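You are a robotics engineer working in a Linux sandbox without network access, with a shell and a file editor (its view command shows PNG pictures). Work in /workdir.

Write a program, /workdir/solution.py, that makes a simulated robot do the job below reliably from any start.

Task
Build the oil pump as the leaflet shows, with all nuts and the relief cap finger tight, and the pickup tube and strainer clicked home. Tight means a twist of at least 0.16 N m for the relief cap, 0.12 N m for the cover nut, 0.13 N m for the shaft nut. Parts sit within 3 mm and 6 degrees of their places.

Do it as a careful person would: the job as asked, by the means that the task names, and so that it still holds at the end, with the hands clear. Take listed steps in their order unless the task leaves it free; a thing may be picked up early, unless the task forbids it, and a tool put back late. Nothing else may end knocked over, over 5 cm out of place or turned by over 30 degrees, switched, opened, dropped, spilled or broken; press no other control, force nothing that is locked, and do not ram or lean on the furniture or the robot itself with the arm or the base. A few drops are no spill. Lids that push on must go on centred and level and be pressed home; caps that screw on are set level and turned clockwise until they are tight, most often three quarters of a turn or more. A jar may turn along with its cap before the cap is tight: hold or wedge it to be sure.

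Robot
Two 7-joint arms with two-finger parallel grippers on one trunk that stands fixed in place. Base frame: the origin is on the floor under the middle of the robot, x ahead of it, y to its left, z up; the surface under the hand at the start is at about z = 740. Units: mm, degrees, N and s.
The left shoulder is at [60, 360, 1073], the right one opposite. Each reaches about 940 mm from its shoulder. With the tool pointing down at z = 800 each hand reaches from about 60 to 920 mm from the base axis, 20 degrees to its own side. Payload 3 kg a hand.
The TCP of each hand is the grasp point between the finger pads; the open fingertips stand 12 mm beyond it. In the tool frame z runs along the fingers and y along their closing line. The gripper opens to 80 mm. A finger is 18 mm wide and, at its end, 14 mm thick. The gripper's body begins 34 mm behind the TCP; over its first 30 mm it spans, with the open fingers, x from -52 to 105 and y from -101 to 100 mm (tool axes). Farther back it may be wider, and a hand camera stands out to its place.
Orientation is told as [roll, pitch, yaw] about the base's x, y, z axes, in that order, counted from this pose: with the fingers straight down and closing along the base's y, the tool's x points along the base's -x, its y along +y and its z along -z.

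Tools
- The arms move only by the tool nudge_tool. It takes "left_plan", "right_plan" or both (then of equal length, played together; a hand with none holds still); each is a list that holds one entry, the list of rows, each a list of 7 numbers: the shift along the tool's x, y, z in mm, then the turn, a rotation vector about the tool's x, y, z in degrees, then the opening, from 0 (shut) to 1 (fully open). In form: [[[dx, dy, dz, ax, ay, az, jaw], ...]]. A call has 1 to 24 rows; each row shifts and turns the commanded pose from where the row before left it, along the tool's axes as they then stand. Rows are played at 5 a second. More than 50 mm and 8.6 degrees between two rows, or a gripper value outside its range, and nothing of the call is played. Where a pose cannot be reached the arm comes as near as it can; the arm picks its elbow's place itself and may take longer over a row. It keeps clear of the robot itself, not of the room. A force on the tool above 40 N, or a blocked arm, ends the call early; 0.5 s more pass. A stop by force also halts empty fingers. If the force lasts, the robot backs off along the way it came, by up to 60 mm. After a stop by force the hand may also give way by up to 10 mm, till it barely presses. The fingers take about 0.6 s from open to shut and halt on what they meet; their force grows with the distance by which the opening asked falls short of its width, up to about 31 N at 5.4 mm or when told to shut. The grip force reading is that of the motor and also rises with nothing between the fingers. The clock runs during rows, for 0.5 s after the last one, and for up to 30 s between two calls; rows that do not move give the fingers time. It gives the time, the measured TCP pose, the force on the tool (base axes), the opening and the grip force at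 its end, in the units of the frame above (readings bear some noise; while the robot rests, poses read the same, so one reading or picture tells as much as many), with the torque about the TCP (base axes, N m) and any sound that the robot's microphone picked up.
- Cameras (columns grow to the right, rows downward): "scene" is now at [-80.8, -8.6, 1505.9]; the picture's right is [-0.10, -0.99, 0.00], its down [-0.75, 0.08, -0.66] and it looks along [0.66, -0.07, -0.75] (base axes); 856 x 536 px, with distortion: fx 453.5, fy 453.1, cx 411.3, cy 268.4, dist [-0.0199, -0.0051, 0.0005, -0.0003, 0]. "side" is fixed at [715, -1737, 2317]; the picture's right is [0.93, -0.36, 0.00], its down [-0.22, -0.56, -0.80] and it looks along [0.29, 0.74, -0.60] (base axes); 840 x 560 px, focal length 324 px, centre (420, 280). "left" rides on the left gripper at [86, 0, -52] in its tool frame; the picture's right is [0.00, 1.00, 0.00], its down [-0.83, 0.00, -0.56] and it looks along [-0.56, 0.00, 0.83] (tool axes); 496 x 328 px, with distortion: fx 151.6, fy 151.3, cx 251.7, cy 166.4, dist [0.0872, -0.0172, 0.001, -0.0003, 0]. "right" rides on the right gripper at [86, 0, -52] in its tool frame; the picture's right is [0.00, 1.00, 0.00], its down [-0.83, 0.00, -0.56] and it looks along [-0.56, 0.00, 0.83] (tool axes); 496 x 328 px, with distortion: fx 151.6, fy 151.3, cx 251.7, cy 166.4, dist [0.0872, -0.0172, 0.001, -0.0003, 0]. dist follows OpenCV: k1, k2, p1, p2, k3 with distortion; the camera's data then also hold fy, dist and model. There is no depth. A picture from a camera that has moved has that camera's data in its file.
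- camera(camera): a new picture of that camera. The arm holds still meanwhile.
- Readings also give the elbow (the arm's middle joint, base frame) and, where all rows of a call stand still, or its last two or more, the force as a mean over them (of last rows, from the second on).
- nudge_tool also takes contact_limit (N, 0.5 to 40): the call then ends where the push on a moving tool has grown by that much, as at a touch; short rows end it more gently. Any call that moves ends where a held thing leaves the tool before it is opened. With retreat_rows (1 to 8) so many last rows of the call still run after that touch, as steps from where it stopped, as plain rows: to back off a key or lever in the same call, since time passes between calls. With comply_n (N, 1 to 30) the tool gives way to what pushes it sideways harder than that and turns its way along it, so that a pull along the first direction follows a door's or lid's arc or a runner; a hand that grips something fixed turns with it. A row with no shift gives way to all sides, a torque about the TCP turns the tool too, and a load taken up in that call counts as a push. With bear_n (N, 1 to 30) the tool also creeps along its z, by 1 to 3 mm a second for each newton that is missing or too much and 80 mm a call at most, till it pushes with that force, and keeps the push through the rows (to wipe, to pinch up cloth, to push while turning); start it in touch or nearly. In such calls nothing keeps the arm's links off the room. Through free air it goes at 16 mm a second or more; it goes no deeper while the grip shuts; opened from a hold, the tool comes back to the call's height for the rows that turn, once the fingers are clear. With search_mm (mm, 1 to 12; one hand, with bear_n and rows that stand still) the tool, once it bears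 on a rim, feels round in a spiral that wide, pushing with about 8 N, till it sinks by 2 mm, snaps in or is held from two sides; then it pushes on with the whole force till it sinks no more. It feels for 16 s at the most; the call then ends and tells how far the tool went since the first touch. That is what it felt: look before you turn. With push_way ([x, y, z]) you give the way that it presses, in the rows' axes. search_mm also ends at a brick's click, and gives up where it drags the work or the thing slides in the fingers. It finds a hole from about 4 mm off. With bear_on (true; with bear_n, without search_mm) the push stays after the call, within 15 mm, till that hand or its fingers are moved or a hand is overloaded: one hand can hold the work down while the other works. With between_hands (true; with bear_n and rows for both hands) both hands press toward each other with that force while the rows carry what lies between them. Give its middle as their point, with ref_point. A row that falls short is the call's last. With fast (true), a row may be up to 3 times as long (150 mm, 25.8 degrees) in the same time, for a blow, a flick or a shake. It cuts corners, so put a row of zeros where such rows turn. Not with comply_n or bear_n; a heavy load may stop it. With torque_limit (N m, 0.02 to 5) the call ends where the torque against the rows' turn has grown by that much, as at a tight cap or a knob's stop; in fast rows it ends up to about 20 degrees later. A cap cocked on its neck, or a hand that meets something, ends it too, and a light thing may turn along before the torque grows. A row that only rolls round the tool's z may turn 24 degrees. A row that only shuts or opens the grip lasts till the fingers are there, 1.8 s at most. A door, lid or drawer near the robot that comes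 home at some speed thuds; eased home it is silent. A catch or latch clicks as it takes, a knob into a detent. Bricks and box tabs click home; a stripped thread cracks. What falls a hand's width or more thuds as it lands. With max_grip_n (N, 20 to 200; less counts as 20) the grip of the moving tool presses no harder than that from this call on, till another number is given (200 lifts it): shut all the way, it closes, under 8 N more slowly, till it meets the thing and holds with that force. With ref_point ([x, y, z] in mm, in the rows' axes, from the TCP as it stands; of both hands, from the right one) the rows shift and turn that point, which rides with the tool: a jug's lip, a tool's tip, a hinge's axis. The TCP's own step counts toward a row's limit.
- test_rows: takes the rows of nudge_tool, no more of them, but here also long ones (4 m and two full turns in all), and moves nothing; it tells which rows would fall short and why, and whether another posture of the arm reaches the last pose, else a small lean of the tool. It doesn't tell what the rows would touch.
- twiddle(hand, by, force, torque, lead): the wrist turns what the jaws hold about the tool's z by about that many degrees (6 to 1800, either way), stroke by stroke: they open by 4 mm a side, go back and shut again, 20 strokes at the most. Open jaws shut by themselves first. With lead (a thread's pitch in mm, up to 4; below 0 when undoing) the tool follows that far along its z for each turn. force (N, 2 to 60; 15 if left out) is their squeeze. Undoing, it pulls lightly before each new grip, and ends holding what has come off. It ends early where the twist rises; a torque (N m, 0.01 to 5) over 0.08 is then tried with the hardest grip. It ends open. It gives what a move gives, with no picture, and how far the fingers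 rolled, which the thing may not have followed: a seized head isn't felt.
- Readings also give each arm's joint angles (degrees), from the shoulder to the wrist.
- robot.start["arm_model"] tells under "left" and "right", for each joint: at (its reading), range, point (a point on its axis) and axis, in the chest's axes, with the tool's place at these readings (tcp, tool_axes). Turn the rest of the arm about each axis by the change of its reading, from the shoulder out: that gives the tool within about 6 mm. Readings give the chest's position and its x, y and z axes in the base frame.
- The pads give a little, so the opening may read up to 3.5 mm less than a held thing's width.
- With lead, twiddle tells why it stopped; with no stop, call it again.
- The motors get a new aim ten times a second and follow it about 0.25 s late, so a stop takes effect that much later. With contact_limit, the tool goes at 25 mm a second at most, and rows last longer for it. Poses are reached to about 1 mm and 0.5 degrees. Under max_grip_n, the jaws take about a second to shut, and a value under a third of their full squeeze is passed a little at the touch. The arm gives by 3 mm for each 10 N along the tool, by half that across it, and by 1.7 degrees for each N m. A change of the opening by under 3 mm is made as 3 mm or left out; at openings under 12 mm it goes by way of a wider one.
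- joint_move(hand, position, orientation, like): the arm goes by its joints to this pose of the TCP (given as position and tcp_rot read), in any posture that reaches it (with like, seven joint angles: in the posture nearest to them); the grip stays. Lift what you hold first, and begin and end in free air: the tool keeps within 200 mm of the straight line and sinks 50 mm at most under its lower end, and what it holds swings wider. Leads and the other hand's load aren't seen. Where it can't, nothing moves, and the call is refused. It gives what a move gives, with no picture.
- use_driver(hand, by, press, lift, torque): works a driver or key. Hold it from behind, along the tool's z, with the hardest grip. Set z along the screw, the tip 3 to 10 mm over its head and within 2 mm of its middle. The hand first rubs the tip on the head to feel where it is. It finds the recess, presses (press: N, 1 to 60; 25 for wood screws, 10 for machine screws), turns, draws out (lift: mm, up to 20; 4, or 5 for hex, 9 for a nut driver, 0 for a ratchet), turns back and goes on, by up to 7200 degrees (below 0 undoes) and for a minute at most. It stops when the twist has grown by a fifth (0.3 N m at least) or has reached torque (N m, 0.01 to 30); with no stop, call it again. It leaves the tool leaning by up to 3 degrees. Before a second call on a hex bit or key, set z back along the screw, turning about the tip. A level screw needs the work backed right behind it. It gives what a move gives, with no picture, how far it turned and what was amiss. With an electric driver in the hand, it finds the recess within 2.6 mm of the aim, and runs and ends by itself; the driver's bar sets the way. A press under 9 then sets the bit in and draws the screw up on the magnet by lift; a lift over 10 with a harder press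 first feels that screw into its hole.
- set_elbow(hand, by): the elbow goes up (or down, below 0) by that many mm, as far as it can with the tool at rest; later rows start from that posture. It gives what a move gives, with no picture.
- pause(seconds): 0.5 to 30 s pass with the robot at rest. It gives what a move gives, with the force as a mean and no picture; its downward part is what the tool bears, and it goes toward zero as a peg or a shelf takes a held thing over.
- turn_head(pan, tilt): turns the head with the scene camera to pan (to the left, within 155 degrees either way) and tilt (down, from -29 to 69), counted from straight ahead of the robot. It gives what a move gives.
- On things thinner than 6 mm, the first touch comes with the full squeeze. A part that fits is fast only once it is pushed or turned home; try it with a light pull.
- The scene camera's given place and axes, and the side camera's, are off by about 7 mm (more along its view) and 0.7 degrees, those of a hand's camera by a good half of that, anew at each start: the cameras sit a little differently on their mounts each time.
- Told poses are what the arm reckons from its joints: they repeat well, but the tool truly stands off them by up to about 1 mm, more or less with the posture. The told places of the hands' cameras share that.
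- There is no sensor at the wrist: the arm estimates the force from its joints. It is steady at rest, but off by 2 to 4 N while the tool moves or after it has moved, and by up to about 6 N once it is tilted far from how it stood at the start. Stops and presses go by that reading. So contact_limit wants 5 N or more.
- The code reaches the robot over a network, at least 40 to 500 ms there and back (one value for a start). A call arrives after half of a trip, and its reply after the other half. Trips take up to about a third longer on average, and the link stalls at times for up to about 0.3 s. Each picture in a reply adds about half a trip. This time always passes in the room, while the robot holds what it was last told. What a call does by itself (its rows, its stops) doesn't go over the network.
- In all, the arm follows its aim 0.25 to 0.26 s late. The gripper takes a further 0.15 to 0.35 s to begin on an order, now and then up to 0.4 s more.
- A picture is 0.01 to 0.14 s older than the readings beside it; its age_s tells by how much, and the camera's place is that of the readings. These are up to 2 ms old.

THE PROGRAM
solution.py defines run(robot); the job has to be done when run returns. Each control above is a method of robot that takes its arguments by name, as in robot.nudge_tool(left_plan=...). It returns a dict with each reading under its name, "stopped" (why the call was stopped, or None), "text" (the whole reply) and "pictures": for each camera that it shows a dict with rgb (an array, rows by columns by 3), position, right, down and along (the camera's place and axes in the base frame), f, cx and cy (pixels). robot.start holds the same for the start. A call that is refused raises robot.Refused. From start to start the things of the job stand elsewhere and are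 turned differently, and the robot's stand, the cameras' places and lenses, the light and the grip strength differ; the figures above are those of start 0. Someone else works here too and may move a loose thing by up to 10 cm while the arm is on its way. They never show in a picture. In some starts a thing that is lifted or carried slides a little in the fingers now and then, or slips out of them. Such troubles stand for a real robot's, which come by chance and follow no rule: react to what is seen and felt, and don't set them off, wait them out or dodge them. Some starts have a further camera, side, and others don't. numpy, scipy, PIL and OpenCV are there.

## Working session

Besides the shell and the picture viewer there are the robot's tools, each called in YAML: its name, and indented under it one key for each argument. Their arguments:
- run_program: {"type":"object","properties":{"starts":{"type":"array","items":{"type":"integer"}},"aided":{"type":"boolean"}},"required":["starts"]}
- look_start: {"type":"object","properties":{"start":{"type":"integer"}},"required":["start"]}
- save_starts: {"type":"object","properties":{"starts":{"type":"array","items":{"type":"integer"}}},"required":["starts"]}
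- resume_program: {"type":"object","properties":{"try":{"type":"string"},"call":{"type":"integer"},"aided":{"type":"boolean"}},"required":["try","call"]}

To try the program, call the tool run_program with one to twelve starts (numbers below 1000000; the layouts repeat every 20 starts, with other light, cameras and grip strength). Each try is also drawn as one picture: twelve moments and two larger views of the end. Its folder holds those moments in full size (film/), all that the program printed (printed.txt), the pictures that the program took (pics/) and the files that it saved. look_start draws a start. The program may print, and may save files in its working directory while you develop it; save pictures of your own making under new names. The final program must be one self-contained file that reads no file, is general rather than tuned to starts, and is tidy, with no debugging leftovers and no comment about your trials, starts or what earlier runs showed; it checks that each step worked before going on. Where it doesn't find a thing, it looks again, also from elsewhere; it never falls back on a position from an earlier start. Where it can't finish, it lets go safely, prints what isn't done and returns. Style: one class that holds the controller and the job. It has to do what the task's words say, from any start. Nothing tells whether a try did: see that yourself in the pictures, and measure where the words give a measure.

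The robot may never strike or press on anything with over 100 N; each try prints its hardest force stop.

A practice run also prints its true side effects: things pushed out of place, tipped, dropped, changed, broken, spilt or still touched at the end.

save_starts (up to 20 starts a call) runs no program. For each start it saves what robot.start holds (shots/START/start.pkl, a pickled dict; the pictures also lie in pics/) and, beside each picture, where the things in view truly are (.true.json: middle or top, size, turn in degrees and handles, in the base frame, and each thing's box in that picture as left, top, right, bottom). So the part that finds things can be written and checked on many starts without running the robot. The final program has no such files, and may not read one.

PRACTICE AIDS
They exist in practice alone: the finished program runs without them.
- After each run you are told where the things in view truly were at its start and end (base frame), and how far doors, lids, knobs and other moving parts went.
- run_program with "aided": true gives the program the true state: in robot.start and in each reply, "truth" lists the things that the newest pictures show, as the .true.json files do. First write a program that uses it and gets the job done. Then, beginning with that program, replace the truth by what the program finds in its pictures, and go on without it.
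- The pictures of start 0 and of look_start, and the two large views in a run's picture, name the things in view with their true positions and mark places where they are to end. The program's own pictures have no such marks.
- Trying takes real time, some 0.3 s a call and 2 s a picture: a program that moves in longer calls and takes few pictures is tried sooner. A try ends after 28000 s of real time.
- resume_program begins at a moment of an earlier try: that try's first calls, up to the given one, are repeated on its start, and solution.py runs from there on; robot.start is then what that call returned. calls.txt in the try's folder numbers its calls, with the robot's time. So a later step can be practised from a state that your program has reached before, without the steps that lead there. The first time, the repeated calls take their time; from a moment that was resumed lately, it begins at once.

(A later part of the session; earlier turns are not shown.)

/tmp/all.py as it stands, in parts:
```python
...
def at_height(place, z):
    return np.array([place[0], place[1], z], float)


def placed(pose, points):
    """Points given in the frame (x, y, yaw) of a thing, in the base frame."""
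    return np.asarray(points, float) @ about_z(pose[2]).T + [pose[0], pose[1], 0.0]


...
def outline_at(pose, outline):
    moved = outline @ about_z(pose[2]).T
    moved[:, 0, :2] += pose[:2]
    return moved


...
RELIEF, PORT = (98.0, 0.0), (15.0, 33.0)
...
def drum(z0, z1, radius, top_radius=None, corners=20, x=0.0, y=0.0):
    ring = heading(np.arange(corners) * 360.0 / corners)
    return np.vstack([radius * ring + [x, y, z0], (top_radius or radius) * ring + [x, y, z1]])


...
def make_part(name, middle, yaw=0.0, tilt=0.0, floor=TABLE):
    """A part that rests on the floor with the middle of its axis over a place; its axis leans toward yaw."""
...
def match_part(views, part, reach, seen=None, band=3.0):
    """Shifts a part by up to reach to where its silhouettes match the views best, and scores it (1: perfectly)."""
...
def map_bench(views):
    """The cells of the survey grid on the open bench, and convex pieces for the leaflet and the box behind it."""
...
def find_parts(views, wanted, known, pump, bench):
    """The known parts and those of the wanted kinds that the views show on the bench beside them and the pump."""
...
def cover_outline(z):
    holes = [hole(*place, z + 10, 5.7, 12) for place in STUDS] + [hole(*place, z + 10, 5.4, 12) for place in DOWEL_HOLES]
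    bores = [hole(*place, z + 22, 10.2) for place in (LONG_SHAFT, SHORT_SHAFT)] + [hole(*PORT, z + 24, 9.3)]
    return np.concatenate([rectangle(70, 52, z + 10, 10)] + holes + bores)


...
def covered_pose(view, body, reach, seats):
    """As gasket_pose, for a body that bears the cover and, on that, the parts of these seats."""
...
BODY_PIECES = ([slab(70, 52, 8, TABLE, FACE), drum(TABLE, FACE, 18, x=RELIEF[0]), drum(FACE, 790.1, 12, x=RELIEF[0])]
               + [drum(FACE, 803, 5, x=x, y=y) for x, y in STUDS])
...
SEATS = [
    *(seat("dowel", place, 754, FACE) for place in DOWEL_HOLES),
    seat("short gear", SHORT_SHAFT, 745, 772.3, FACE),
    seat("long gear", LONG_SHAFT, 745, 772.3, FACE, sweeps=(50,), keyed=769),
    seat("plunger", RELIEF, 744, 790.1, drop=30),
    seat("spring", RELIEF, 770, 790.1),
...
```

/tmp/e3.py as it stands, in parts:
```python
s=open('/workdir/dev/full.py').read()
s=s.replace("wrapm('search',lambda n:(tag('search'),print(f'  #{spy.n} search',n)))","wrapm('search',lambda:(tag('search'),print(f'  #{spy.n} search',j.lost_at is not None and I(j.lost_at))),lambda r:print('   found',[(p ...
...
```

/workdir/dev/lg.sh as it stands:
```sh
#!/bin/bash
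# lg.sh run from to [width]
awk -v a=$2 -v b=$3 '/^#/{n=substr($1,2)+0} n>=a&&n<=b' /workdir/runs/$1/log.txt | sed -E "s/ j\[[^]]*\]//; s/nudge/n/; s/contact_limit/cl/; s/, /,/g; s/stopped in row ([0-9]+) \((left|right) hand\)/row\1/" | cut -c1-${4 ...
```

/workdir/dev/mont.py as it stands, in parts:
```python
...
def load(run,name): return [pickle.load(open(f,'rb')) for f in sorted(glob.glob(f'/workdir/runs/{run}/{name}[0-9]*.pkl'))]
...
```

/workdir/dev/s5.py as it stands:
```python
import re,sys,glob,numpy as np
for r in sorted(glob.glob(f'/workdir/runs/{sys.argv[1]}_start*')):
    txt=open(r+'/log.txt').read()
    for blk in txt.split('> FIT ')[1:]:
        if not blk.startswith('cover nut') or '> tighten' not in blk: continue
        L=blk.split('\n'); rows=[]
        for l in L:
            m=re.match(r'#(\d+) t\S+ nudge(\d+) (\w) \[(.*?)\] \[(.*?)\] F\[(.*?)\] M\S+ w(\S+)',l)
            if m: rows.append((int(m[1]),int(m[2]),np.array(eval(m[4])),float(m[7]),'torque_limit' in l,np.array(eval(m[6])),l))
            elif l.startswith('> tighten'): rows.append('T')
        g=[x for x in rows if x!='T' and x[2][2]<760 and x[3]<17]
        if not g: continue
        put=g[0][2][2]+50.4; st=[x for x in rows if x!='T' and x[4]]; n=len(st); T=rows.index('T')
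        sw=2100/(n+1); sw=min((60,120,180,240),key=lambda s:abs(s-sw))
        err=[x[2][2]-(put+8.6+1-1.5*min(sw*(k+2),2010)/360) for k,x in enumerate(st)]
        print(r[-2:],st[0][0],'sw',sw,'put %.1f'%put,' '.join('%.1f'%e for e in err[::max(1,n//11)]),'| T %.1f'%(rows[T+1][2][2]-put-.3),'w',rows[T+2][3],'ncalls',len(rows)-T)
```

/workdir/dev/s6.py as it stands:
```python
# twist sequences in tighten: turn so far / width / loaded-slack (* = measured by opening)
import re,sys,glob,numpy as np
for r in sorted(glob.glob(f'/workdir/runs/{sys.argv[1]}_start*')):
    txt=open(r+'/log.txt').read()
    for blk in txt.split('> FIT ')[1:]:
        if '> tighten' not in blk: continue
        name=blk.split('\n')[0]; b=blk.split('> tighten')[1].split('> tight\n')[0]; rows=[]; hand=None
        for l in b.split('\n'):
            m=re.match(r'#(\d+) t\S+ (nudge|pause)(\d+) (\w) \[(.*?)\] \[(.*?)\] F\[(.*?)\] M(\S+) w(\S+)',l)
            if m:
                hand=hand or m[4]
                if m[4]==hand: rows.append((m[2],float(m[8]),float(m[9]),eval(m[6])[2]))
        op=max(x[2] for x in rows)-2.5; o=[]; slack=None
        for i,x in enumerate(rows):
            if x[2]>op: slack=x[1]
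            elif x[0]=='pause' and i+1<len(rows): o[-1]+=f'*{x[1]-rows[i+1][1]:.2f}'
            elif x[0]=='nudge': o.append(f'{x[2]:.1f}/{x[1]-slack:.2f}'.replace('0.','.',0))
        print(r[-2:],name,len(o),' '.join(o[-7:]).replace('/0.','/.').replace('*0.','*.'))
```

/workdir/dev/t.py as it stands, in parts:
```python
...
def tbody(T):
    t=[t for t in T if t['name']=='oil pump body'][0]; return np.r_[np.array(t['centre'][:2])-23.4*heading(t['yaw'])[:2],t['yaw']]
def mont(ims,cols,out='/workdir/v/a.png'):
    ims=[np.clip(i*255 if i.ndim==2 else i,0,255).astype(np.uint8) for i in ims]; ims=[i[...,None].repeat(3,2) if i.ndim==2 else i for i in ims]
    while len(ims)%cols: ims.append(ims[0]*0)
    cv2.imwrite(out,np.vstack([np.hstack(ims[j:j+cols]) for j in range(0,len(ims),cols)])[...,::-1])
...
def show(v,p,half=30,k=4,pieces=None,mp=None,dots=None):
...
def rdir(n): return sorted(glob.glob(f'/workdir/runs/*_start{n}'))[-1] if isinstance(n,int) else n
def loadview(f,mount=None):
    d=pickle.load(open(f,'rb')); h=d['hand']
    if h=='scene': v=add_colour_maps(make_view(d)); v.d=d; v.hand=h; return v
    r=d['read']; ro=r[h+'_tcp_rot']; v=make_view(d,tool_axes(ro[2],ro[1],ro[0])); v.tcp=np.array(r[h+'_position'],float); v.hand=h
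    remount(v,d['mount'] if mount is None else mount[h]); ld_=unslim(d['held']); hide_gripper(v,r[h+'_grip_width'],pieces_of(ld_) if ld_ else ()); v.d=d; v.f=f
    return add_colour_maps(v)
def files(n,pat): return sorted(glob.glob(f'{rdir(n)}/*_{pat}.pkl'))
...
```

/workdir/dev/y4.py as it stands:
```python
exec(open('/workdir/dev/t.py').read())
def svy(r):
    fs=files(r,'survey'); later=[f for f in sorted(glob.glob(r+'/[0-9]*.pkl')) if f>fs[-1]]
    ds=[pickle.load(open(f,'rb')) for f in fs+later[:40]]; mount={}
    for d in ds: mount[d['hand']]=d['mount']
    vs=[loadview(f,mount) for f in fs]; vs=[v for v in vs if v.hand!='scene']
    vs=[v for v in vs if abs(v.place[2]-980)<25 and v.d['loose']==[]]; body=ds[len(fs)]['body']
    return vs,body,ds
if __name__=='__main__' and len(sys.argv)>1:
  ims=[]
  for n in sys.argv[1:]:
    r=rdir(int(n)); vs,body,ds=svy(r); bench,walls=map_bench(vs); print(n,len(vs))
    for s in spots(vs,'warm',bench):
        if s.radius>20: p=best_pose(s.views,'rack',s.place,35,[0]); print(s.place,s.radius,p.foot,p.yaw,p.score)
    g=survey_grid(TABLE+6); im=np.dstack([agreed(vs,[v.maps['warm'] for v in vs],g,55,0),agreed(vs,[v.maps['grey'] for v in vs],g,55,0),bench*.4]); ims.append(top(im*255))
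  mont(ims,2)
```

```bash
cd /workdir; cat > dev/y5.py <<'E'
exec(open('/workdir/dev/y4.py').read().split("if __name__")[0])
vs,body,ds=svy(rdir(102)); bench,_=map_bench(vs)
f=sorted(glob.glob(rdir(102)+'/*nadir*'))[0]; d=pickle.load(open(f,'rb')); print([(p['name'],p['foot'].round().tolist(),round(p['score'],2)) for p in d['loose']])
o=find_parts(vs,['rack']+[s.name for s in SEATS],[],[placed(body,p) for p in BODY_PIECES],bench); print([(p.name,p.foot.round().tolist(),round(p.score,2)) for p in o])
print([ (os.path.basename(f)[:4],loadview(f).place.round().tolist()) for f in files(102,'survey')][:14])
E
python dev/y5.py | sed 's/np.float64//g; s/\.0,/,/g'
```

```text
[('cover', [593, -380, 740.0], 0.73), ('tube', [312, -10, 750.0], 0.6), ('shaft nut', [637, -252, 740.0], 0.82), ('bush', [636, 160, 740.0], 0.81), ('bush', [699, 288, 740.0], 0.78), ('cover nut', [432, -44, 740.0], 0.72), ('spring', [309, 156, 740.0], 0.7), ('plunger', [341, 304, 740.0], 0.69), ('strainer', [423, -347, 740.0], 0.69), ('cover nut', [315, -292, 740.0], 0.69), ('cover nut', [339, -389, 740.0], 0.68), ('relief cap', [288, 265, 740.0], 0.67), ('drive gear', [502, -590, 740.0], 0.61), ('dowel', [480, 239, 740.0], 0.61), ('short gear', [396, 204, 740.0], 0.59), ('dowel', [486, 189, 740.0], 0.54), ('long gear', [369, 129, 740.0], 0.47)]
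[('cover', [593, -379, 740.0], 0.78), ('tube', [312, -10, 750.0], 0.6), ('cover nut', [315, -292, 740.0], 0.82), ('shaft nut', [637, -251, 740.0], 0.82), ('bush', [636, 160, 740.0], 0.79), ('bush', [699, 288, 740.0], 0.78), ('cover nut', [432, -44, 740.0], 0.76), ('spring', [309, 156, 740.0], 0.76), ('cover nut', [338, -389, 740.0], 0.74), ('plunger', [341, 304, 740.0], 0.72), ('relief cap', [288, 265, 740.0], 0.72), ('cover nut', [284, -527, 740.0], 0.71), ('strainer', [424, -347, 740.0], 0.71), ('drive gear', [502, -590, 740.0], 0.62), ('dowel', [480, 239, 740.0], 0.61), ('short gear', [396, 204, 740.0], 0.61), ('dowel', [486, 190, 740.0], 0.51), ('long gear', [369, 129, 740.0], 0.49)]
[('0003', [298, 420, 981.0]), ('0005', [449, 420, 981.0]), ('0007', [449, 209, 980.0]), ('0009', [298, 210, 981.0]), ('0011', [298, 0, 980.0]), ('0013', [448, 0, 981.0]), ('0016', [449, -200, 980.0]), ('0018', [299, -200, 980.0]), ('0020', [299, -410, 980.0]), ('0022', [449, -410, 980.0]), ('0024', [449, -620, 980.0]), ('0026', [298, -620, 980.0]), ('0028', [-88, -19, 1498.0]), ('0030', [587, -30, 980.0])]
```

```bash
cd /workdir; cat > dev/y6.py <<'E'
exec(open('/workdir/dev/t.py').read())
ims=[]
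for n,k in ((110,0),(110,1),(109,0),(108,0),(104,0),(100,0)):
    fs=[f for f in files(n,'body') if pickle.load(open(f,'rb'))['nfit']==17]; v=loadview(fs[k]); b=v.d['body']; seats=SEATS[8:17]
    tube=make_part('tube',placed(b,[*PORT,0]),0,0,791); tube.colour='warm'; t=match_part([v],tube,10,[drum(72,82,26.5)],2.0)
    found,share=covered_pose(v,b,0,seats); T=[x for x in v.d['truth'] if 'tube' in x['name']]
    print(n,os.path.basename(fs[k]),b,found-b,round(share,2),'tube',t.foot-tube.foot,round(t.score,2),T and np.array(T[0]['centre'][:2])-tube.foot[:2],tbody(v.d['truth'])-b)
    v.rgb*= (.5+.5*v.clear[...,None]); ims.append(show(v,at_height(b,800),half=110,k=2,dots=outline_at(found,cover_outline(780.5))[:,0]))
mont(ims,3)
E
python dev/y6.py
```

```text
110 0688_body.pkl [719.1 -64.  234.6] [-0.05  0.15 -0.14] 0.46 tube [-0.39  0.    0.  ] 0.59 [] [  -1.35    0.93 -360.6 ]
110 0690_body.pkl [719.1 -64.  234.6] [ 0.49 -0.23 -0.97] 0.35 tube [0.83 0.   0.  ] 0.65 [] [  -1.35    0.93 -360.6 ]
109 0678_body.pkl [ 503.45 -109.94  204.66] [-0.94  0.43  0.31] 0.49 tube [-0.25  0.25  0.  ] 0.6 [] [   1.76    0.83 -359.66]
108 0739_body.pkl [425.5  -90.04  -3.48] [-0.52  0.19  0.17] 0.56 tube [-0.29  0.02  0.  ] 0.71 [] [-2.84 -0.32 -0.52]
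104 0679_body.pkl [ 617.89 -141.3    68.16] [ 1.05 -0.22  0.46] 0.74 tube [ 0.5  -0.65  0.  ] 0.63 [] [ 0.73 -1.55  0.84]
100 1036_body.pkl [619.63 -19.67 357.62] [ 0.21 -0.93  0.03] 0.62 tube [-0.58 -0.98  0.  ] 0.48 [] [  -0.02    0.48 -359.62]
```

View /workdir/v/a.png

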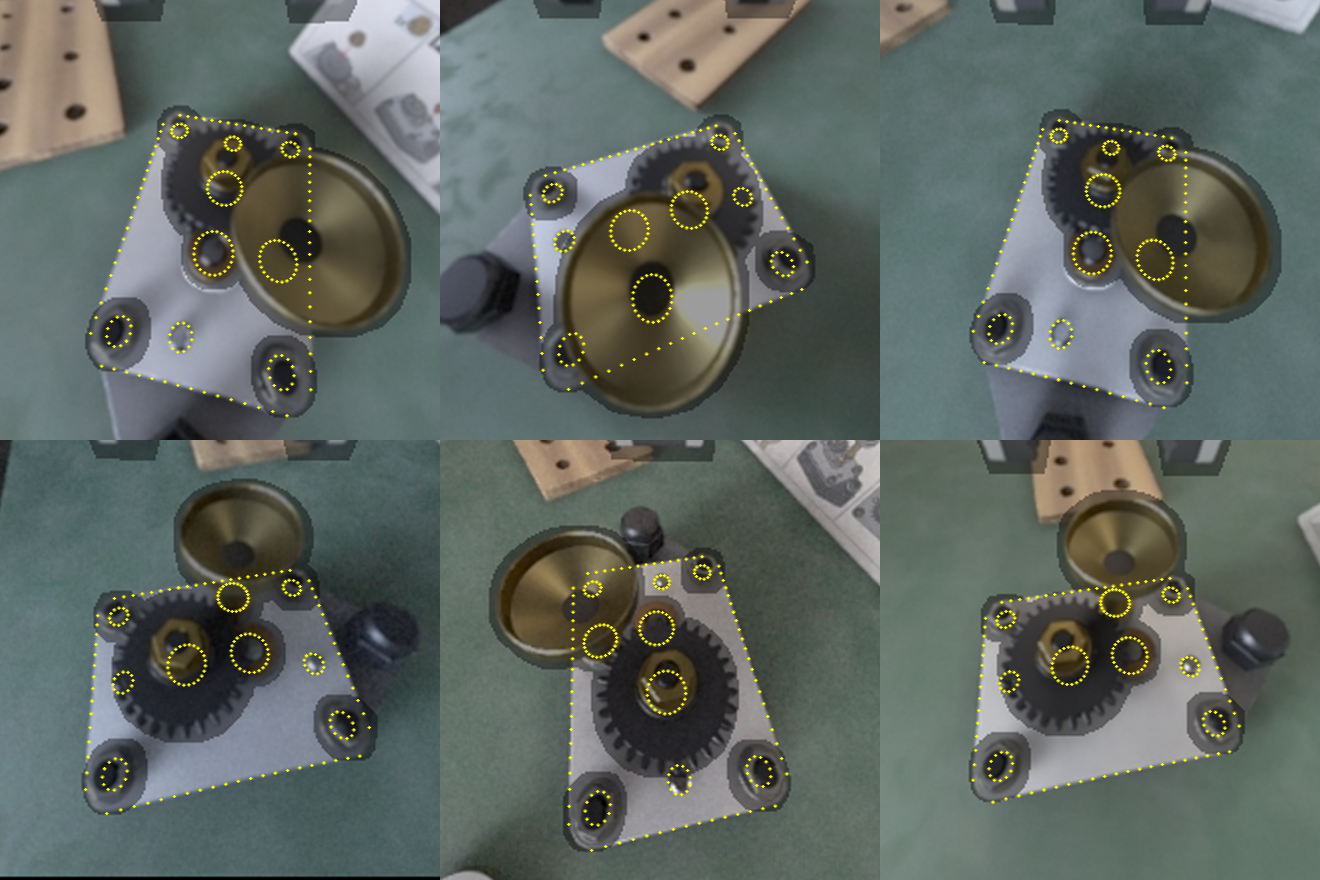

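```bash
cd /workdir; grep -E "^> (body|held|plan|FIT)" runs/027_start108/log.txt | sed 's/, /,/g' | awk '/FIT/{printf "\n%s %s %s:",$3,$4,$5;next} /plan/{printf " %s %s",$3,$7;next} /body/{printf " B%s",$4;next} {printf " H%s",$(NF-2)}'; echo; dev/lg.sh 027_start108 245 250 190; dev/lg.sh 027_start108 746 752 190; grep -E "^#(248|250|749|751) " runs/027_start108/log.txt | grep -o "went since.*\]'"
```

```text
dowel 0 : left [373,-86,796,-93,0,0] left [373,-86,796,-93,0,0] B[-1.4,-0.5,0.0] H[1.4,0.3,-2.6]
dowel 1 : left [481,-100,796,-133,0,0] left [481,-100,796,-133,0,0] B[-1.4,-0.3,-0.1] H[-1.0,-0.8,-4.1]
short gear 2: left [445,-89,809,-43,0,0] B[-1.3,-0.2,0.2] H[1.1,-1.3,0.4]
long gear 3: right [409,-88,814,27,0,0] B[-1.4,-0.1,0.2] H[0.6,0.3,0.1]
plunger 4 : left [525,-94,805,-183,0,0] B[-1.2,-0.1,-0.2] H[-1.1,0.4,-0.1]
spring 5 : right [525,-93,808,37,0,0] B[-1.6,-0.4,0.2] H[1.0,0.3,-0.6]
relief cap 6: left [525,-94,804,-113,0,0] B[-0.9,-1.0,-0.1] H[-0.6,-1.1,0.4]
cover 7 : B[-1.7,-0.6,0.1] right [427,-88,814,87,0,0] H[1.2,0.1,0.2]
bush 8 : right [410,-87,816,17,0,0] B[-1.2,-0.5,0.2] H[1.6,-0.1,0.1]
bush 8 : right [409,-87,816,17,0,0] B[-1.1,-0.5,-0.1] H[1.3,0.1,-0.8]
bush 9 : left [444,-89,816,-43,0,0] B[-2.2,-0.5,-0.2] H[-0.4,-1.4,0.1]
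cover nut 10: left [487,-52,807,-133,0,0] B[-2.3,-0.1,-0.2] H[-1.6,-0.8,-0.7]
cover nut 11: right [369,-125,807,92,0,0] B[-2.0,-0.4,-0.0] H[-0.6,0.3,1.7]
cover nut 12: right [373,-46,807,142,0,0] B[-2.5,-0.1,-0.3] H[0.5,0.6,1.8]
cover nut 13: left [360,71,758,-90,-8,0] right [481,-131,807,141,0,0] B[-2.6,-0.4,0.0] H[0.1,0.4,-0.4]
drive gear 14: right [408,-87,836,187,0,0] B[-2.8,0.0,-0.8] H[-1.0,0.5,0.4]
shaft nut 15: right [408,-88,848,202,0,0] B[-2.9,-0.2,-0.5]
tube 16 : right [575,35,771,135,0,0] B[-2.8,-0.3,-0.5] right [442,-60,871,77,-39,0]
strainer 17 : B[-2.3,-0.5,-0.7] right [442,-58,877,77,0,0]
strainer 17 : B[-2.4,-0.6,-0.6] left [442,-58,877,-83,0,0]
#245 t516.1 n6 r [409.2,-87.9,864.1] [0.3,0.0,17.1] F[0.3,1.9,-0.5] M0.14 w24.7 g35 {'cl': 7}  
#246 t521.6 n24 r [409.9,-87.4,818.7] [0.3,0.0,17.1] F[0.2,1.8,-1.7] M0.22 w24.7 g35 {'cl': 7}  
#247 t522.9 n2 r [409.7,-87.3,817.6] [0.3,0.0,17.1] F[0.3,1.9,-0.2] M0.16 w24.7 g35 {'cl': 7} row2: touch ["stopped in row 2 (right hand): the force on the tool changed by as much as was ask
> feel
#248 t529.5 n3 r [410.6,-86.4,817.6] [0.0,0.3,17.4] F[-1.5,2.5,1.6] M0.13 w24.7 g35 {'bear_n': 10,'search_mm': 3.5,'push_way': [-0.0,-0.00523596383141958,0.9999862922474267]} row3: it sank a
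#249 t530.7 n2 r [410.5,-86.5,817.6] [0.0,0.3,17.4] F[-0.7,3.3,2.4] M0.09 w24.7 g35 {'cl': 7} row2: touch ["stopped in row 2 (right hand): the force on the tool changed by as much as was ask
> feel
#250 t535.9 n3 r [409.7,-88.8,817.9] [0.7,-0.5,18.1] F[0.4,3.6,0.6] M-0.02 w24.7 g35 {'bear_n': 10,'search_mm': 3.5,'push_way': [-0.00523596383141958,-0.0,0.9999862922474267]} row3: it sank 
#746 t1698.0 n16 r [441.4,-56.9,898.3] [0.1,-0.1,76.8] F[-0.6,2.1,0.0] M0.01 w56.6 g35   
#747 camera right held_strainer
#748 t1699.7 n2 r [441.6,-58.2,892.1] [0.1,-0.2,76.9] F[-1.7,1.6,-0.6] M-0.02 w56.6 g35 {'cl': 7} row2: touch ["stopped in row 2 (right hand): the force on the tool changed by as much as was
#749 t1701.5 n9 r [442.1,-58.0,886.5] [0.2,-0.2,76.8] F[0.4,1.2,-0.3] M0.04 w56.6 g35 {'cl': 7} row6: touch ["stopped in row 6 (right hand): the force on the tool changed by as much as was a
> feel
#750 t1706.7 n3 r [441.1,-58.3,886.3] [-0.1,-0.4,75.6] F[-0.2,1.7,1.0] M-0.07 w56.6 g35 {'bear_n': 10,'search_mm': 3.5,'push_way': [0.003490651415223732,-0.0034906301489807763,0.999987815352
#751 t1708.1 n7 r [441.1,-58.2,886.3] [-0.1,-0.4,75.7] F[-1.9,2.5,1.4] M-0.02 w56.6 g35 {'cl': 7} row3: touch ["stopped in row 3 (right hand): the force on the tool changed by as much as was
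> feel
#752 t1713.5 n3 r [441.7,-57.5,885.8] [0.1,0.2,75.1] F[-1.0,0.5,2.4] M0.03 w56.6 g34 {'bear_n': 10,'search_mm': 3.5,'push_way': [0.0069812602979615525,0.0017452858334771773,0.999974107655799
went since the first touch: [0.8, 1.0, 0.1]'
went since the first touch: [-0.8, -2.3, 0.2]'
```

```bash
cd /workdir; sed -i 's/w(\\S+)/w(\\S+)/' dev/s6.py; python dev/s6.py 027 | cut -c1-150; python dev/s5.py 027 | cut -c1-150 | head -12
```

```text
00 relief cap 6 7 29.6/.09 29.6/.11 29.6/.12 29.6/.04 29.6/.12 29.6/.42*.17 31.3/.59*.59
00 cover nut 10 22 15.5/.14*.16 15.8/.34*.15 17.2/.02*.03 17.4/.01*.00 16.9/.03*-0.15 15.8/-0.19 16.2/.24*.19
00 cover nut 11 18 15.2/-0.27 15.2/-0.21 15.2/-0.19 15.2/-0.14 15.4/-0.04 16.0/.20*.08 17.2/.24*.11
00 cover nut 12 90 20.2/.09 20.2/.13*-0.03 20.2/.00 20.2/.04 20.2/.00 20.2/-0.09 20.2/.26*.00
00 cover nut 12 72 15.5/.01 15.5/.14*-0.02 15.5/-0.09 15.5/-0.05 15.5/-0.14 15.2/.07 16.0/.04*.23
00 cover nut 13 90 15.5/.14*.00 15.5/-0.07 15.5/.10 15.5/-0.13 15.5/-0.02 15.5/-0.05 15.5/-0.12
00 cover nut 13 7 15.2/.05 15.2/.27*.05 15.2/-0.16 15.2/-0.18 15.2/-0.25 15.2/.08 15.8/.33*.24
00 shaft nut 15 12 18.2/.18*.14 18.4/.18*.10 18.2/.15*.10 18.6/.13 18.6/.10 19.0/.14*.09 19.4/.38*.25
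02 relief cap 6 6 29.7/-0.07 29.7/.03 29.7/.12 29.7/.18*.10 29.7/.24*.28 31.7/.80*.85
02 cover nut 10 17 15.4/-0.06 15.4/-0.07 15.4/-0.07 15.4/-0.05 15.4/.05 15.2/.22*.16 15.8/.30*.16
02 cover nut 11 18 15.2/.02 15.2/-0.04 15.2/-0.04 15.2/-0.01 15.2/.32*.13 15.6/.25*.21 16.9/.16*.18
02 cover nut 12 18 15.4/.23*-0.03 15.4/-0.05 15.4/-0.20 15.4/-0.27 15.4/.05 15.8/.39*.09 17.2/.14*.21
04 relief cap 6 6 29.4/.19*.07 29.4/.02 29.4/.09 29.4/.20*.21 29.4/.24*.39 32.0/.94*.86
04 cover nut 10 20 15.1/-0.24 15.1/-0.02 15.1/-0.16 15.1/.05 15.1/.14*.04 15.3/.43*.31 16.6/.38*.17
04 cover nut 11 18 15.3/-0.13 15.3/-0.08 15.3/-0.06 15.3/.03 15.3/.25*.07 15.6/.51*.34 16.9/.25*.19
04 cover nut 12 18 15.3/.01 15.3/-0.07 15.3/-0.03 15.3/.05 15.3/.26*.14 15.3/.38*.22 16.6/.33*.29
04 cover nut 13 18 15.3/.03 15.3/-0.05 15.3/-0.09 15.3/-0.04 15.3/.18*.12 15.6/.64*.40 16.9/.37*.17
04 shaft nut 15 8 18.2/.10 18.2/.08 18.2/.00 18.2/.29*.21 18.2/.10*.09 18.2/.33*.17 19.0/.35*.23
07 relief cap 6 6 29.5/-0.04 29.5/-0.08 29.5/-0.08 29.5/.18*.22 29.5/.19*.20 31.9/.67*.61
08 relief cap 6 6 29.6/-0.03 29.6/-0.08 29.6/-0.10 29.6/.13 29.6/.21*.22 31.9/.85*.87
08 cover nut 10 18 15.6/.10 15.6/-0.14 15.6/.06 15.6/-0.06 15.6/.08 15.6/.43*.37 17.1/.30*.20
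08 cover nut 11 20 15.6/.06 15.6/-0.04 15.6/-0.06 15.6/.19*.10 15.6/.51*.31 16.7/.25*.05 17.5/.07*.15
08 cover nut 12 18 15.6/.04 15.6/-0.04 15.6/.03 15.6/.04 15.6/.19*.04 16.0/.35*.17 17.1/.09*.09
08 cover nut 13 18 15.6/-0.11 15.6/-0.18 15.6/-0.21 15.6/-0.07 15.6/.20*.11 15.6/.30*.17 16.7/.45*.10
08 shaft nut 15 8 18.2/.03 18.2/.19*.13 18.2/.25*.13 18.2/.24*.16 18.2/.31*.28 18.2/.33*.08 19.0/.26*.22
09 relief cap 6 7 29.4/-0.23 29.4/.00 29.4/.03 29.4/-0.11 29.4/.25*.14 29.6/.05 31.2/.72*.92
09 cover nut 10 18 15.4/-0.08 15.4/.00 15.4/.03 15.4/.02 15.4/.21*.11 15.6/.47*.23 16.7/.32*.20
09 cover nut 11 18 15.4/-0.01 15.4/-0.07 15.4/.09 15.4/.12 15.4/.02 15.8/.30*.18 16.9/.24*.15
09 cover nut 12 18 15.4/-0.02 15.4/-0.09 15.4/.05 15.4/-0.03 15.4/.03 15.6/.42*.27 16.9/.30*.19
09 cover nut 13 17 15.4/-0.03 15.4/-0.10 15.4/-0.09 15.4/.09 15.4/.02 15.4/.33*.17 15.8/.32*.23
09 shaft nut 15 8 18.2/.33*.29 18.2/.24*.10 18.2/.10 18.1/.14*.20 18.4/.34*.18 18.2/.33*.13 19.2/.35*.54
10 relief cap 6 6 29.7/-0.05 29.7/-0.05 29.7/.07 29.7/.10 29.7/.14 31.9/.66*.71
10 cover nut 10 17 15.4/.05 15.4/.06 15.4/.07 15.4/-0.08 15.4/.14*.06 15.1/.40*.08 15.9/.41*.22
10 cover nut 11 17 15.1/.07 15.1/-0.07 15.1/-0.08 15.1/.02 15.1/.10 15.3/.28*.17 16.3/.16*.22
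10 cover nut 12 17 15.4/.15*.08 15.1/-0.10 15.1/-0.10 15.1/-0.07 15.1/-0.15 15.1/.06 15.8/.09*.14
10 cover nut 13 17 15.4/-0.05 15.4/.05 15.4/.09 15.4/.02 15.4/-0.06 15.3/.19*.15 15.9/.45*.11
10 shaft nut 15 8 18.3/.06 18.3/-0.02 18.3/.15*.08 18.3/.19*.10 18.4/.30*.10 18.4/.18*.23 19.1/.33*.27
14 relief cap 6 6 29.7/.12 29.7/.11 29.7/.09 29.7/.24*.14 29.7/.10 32.1/.54*.56
00 273 sw 60 put 807.0 -0.4 -0.4 0.0 -0.5 0.0 -0.4 0.2 -0.1 0.3 -0.1 0.0 -0.6 0.3 0.1 0.0 0.4 | T -0.5 w 15.5 ncalls 37
00 361 sw 60 put 807.6 0.3 0.9 0.1 0.1 0.1 0.2 0.4 0.0 0.4 0.5 -0.3 -0.4 -0.1 -0.2 -0.2 -0.1 | T -0.7 w 15.5 ncalls 29
00 437 sw 240 put 806.6 1.9 2.9 3.4 2.7 | T -0.0 w 20.6 ncalls 135
00 721 sw 120 put 806.9 1.0 1.3 0.9 1.2 1.3 1.9 1.8 1.8 2.3 2.5 1.6 2.6 3.1 3.4 4.0 3.5 3.5 | T -0.8 w 20.3 ncalls 140
02 282 sw 60 put 806.7 0.5 0.2 -0.1 -0.6 0.1 -0.6 -0.2 -0.5 0.3 -0.1 -0.1 -0.5 0.4 0.2 -0.3 0.2 | T 0.2 w 15.4 ncalls 27
02 359 sw 60 put 808.0 0.0 -0.3 -0.6 0.4 0.2 0.4 0.0 -0.2 -0.1 0.0 -0.5 -0.1 -0.8 -0.5 0.1 0.1 | T -0.1 w 15.2 ncalls 30
02 443 sw 60 put 806.4 -0.7 0.0 -0.3 -0.1 -0.2 -0.2 0.5 -0.5 -0.4 -0.4 -0.4 -0.1 -0.7 -0.2 -0.2 0.0 | T 0.1 w 15.4 ncalls 30
04 269 sw 60 put 807.9 1.9 0.8 0.3 0.0 0.0 0.0 0.0 -0.2 -0.7 -0.4 0.1 -0.6 -0.3 0.1 -0.3 -0.3 | T -0.1 w 15.3 ncalls 33
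04 355 sw 60 put 806.3 -0.2 -0.4 -0.2 -0.3 -0.5 0.4 0.0 -0.3 -0.3 -0.3 0.1 0.1 -0.3 -0.5 0.0 -0.3 | T 0.2 w 15.3 ncalls 30
04 435 sw 60 put 806.5 0.0 0.3 -0.3 -0.7 -0.3 -0.3 -0.6 0.1 -0.2 -0.1 -0.3 -0.2 -0.1 -0.3 0.0 -0.4 | T -0.7 w 15.3 ncalls 29
04 513 sw 60 put 806.6 0.9 -0.2 0.0 0.4 0.0 -0.3 0.0 -0.7 0.1 -0.5 -0.2 -0.7 -0.4 0.2 -0.6 -0.1 | T -0.6 w 15.3 ncalls 31
08 310 sw 60 put 806.8 0.3 0.0 0.1 -0.4 0.0 -0.1 0.2 -0.7 0.1 -0.6 -0.2 -0.3 0.0 -0.3 -0.9 -0.1 | T -0.5 w 15.6 ncalls 29
```

```bash
cd /workdir; ls; wc -l src/*; cat mk.sh; ls runs | tail -20
```

```text
dev
mk.sh
pics
runs
shots
solution.py
src
start0
v
   68 src/10_geom.py
  173 src/20_pic.py
   64 src/30_body.py
  299 src/40_parts.py
   82 src/45_close.py
  171 src/50_room.py
  136 src/60_plan.py
  155 src/70_control.py
  109 src/75_find.py
  350 src/80_job.py
 1607 total
#!/bin/bash
cd /workdir; cat src/[1-8]*.py "$@" > solution.py; python -c "import solution"
023_start50
023_start51
023_start59
024_start60
024_start63
024_start64
024_start67
025_start61
025_start66
025_start71
025_start83
026_start66
027_start100
027_start102
027_start104
027_start107
027_start108
027_start109
027_start110
027_start114
```

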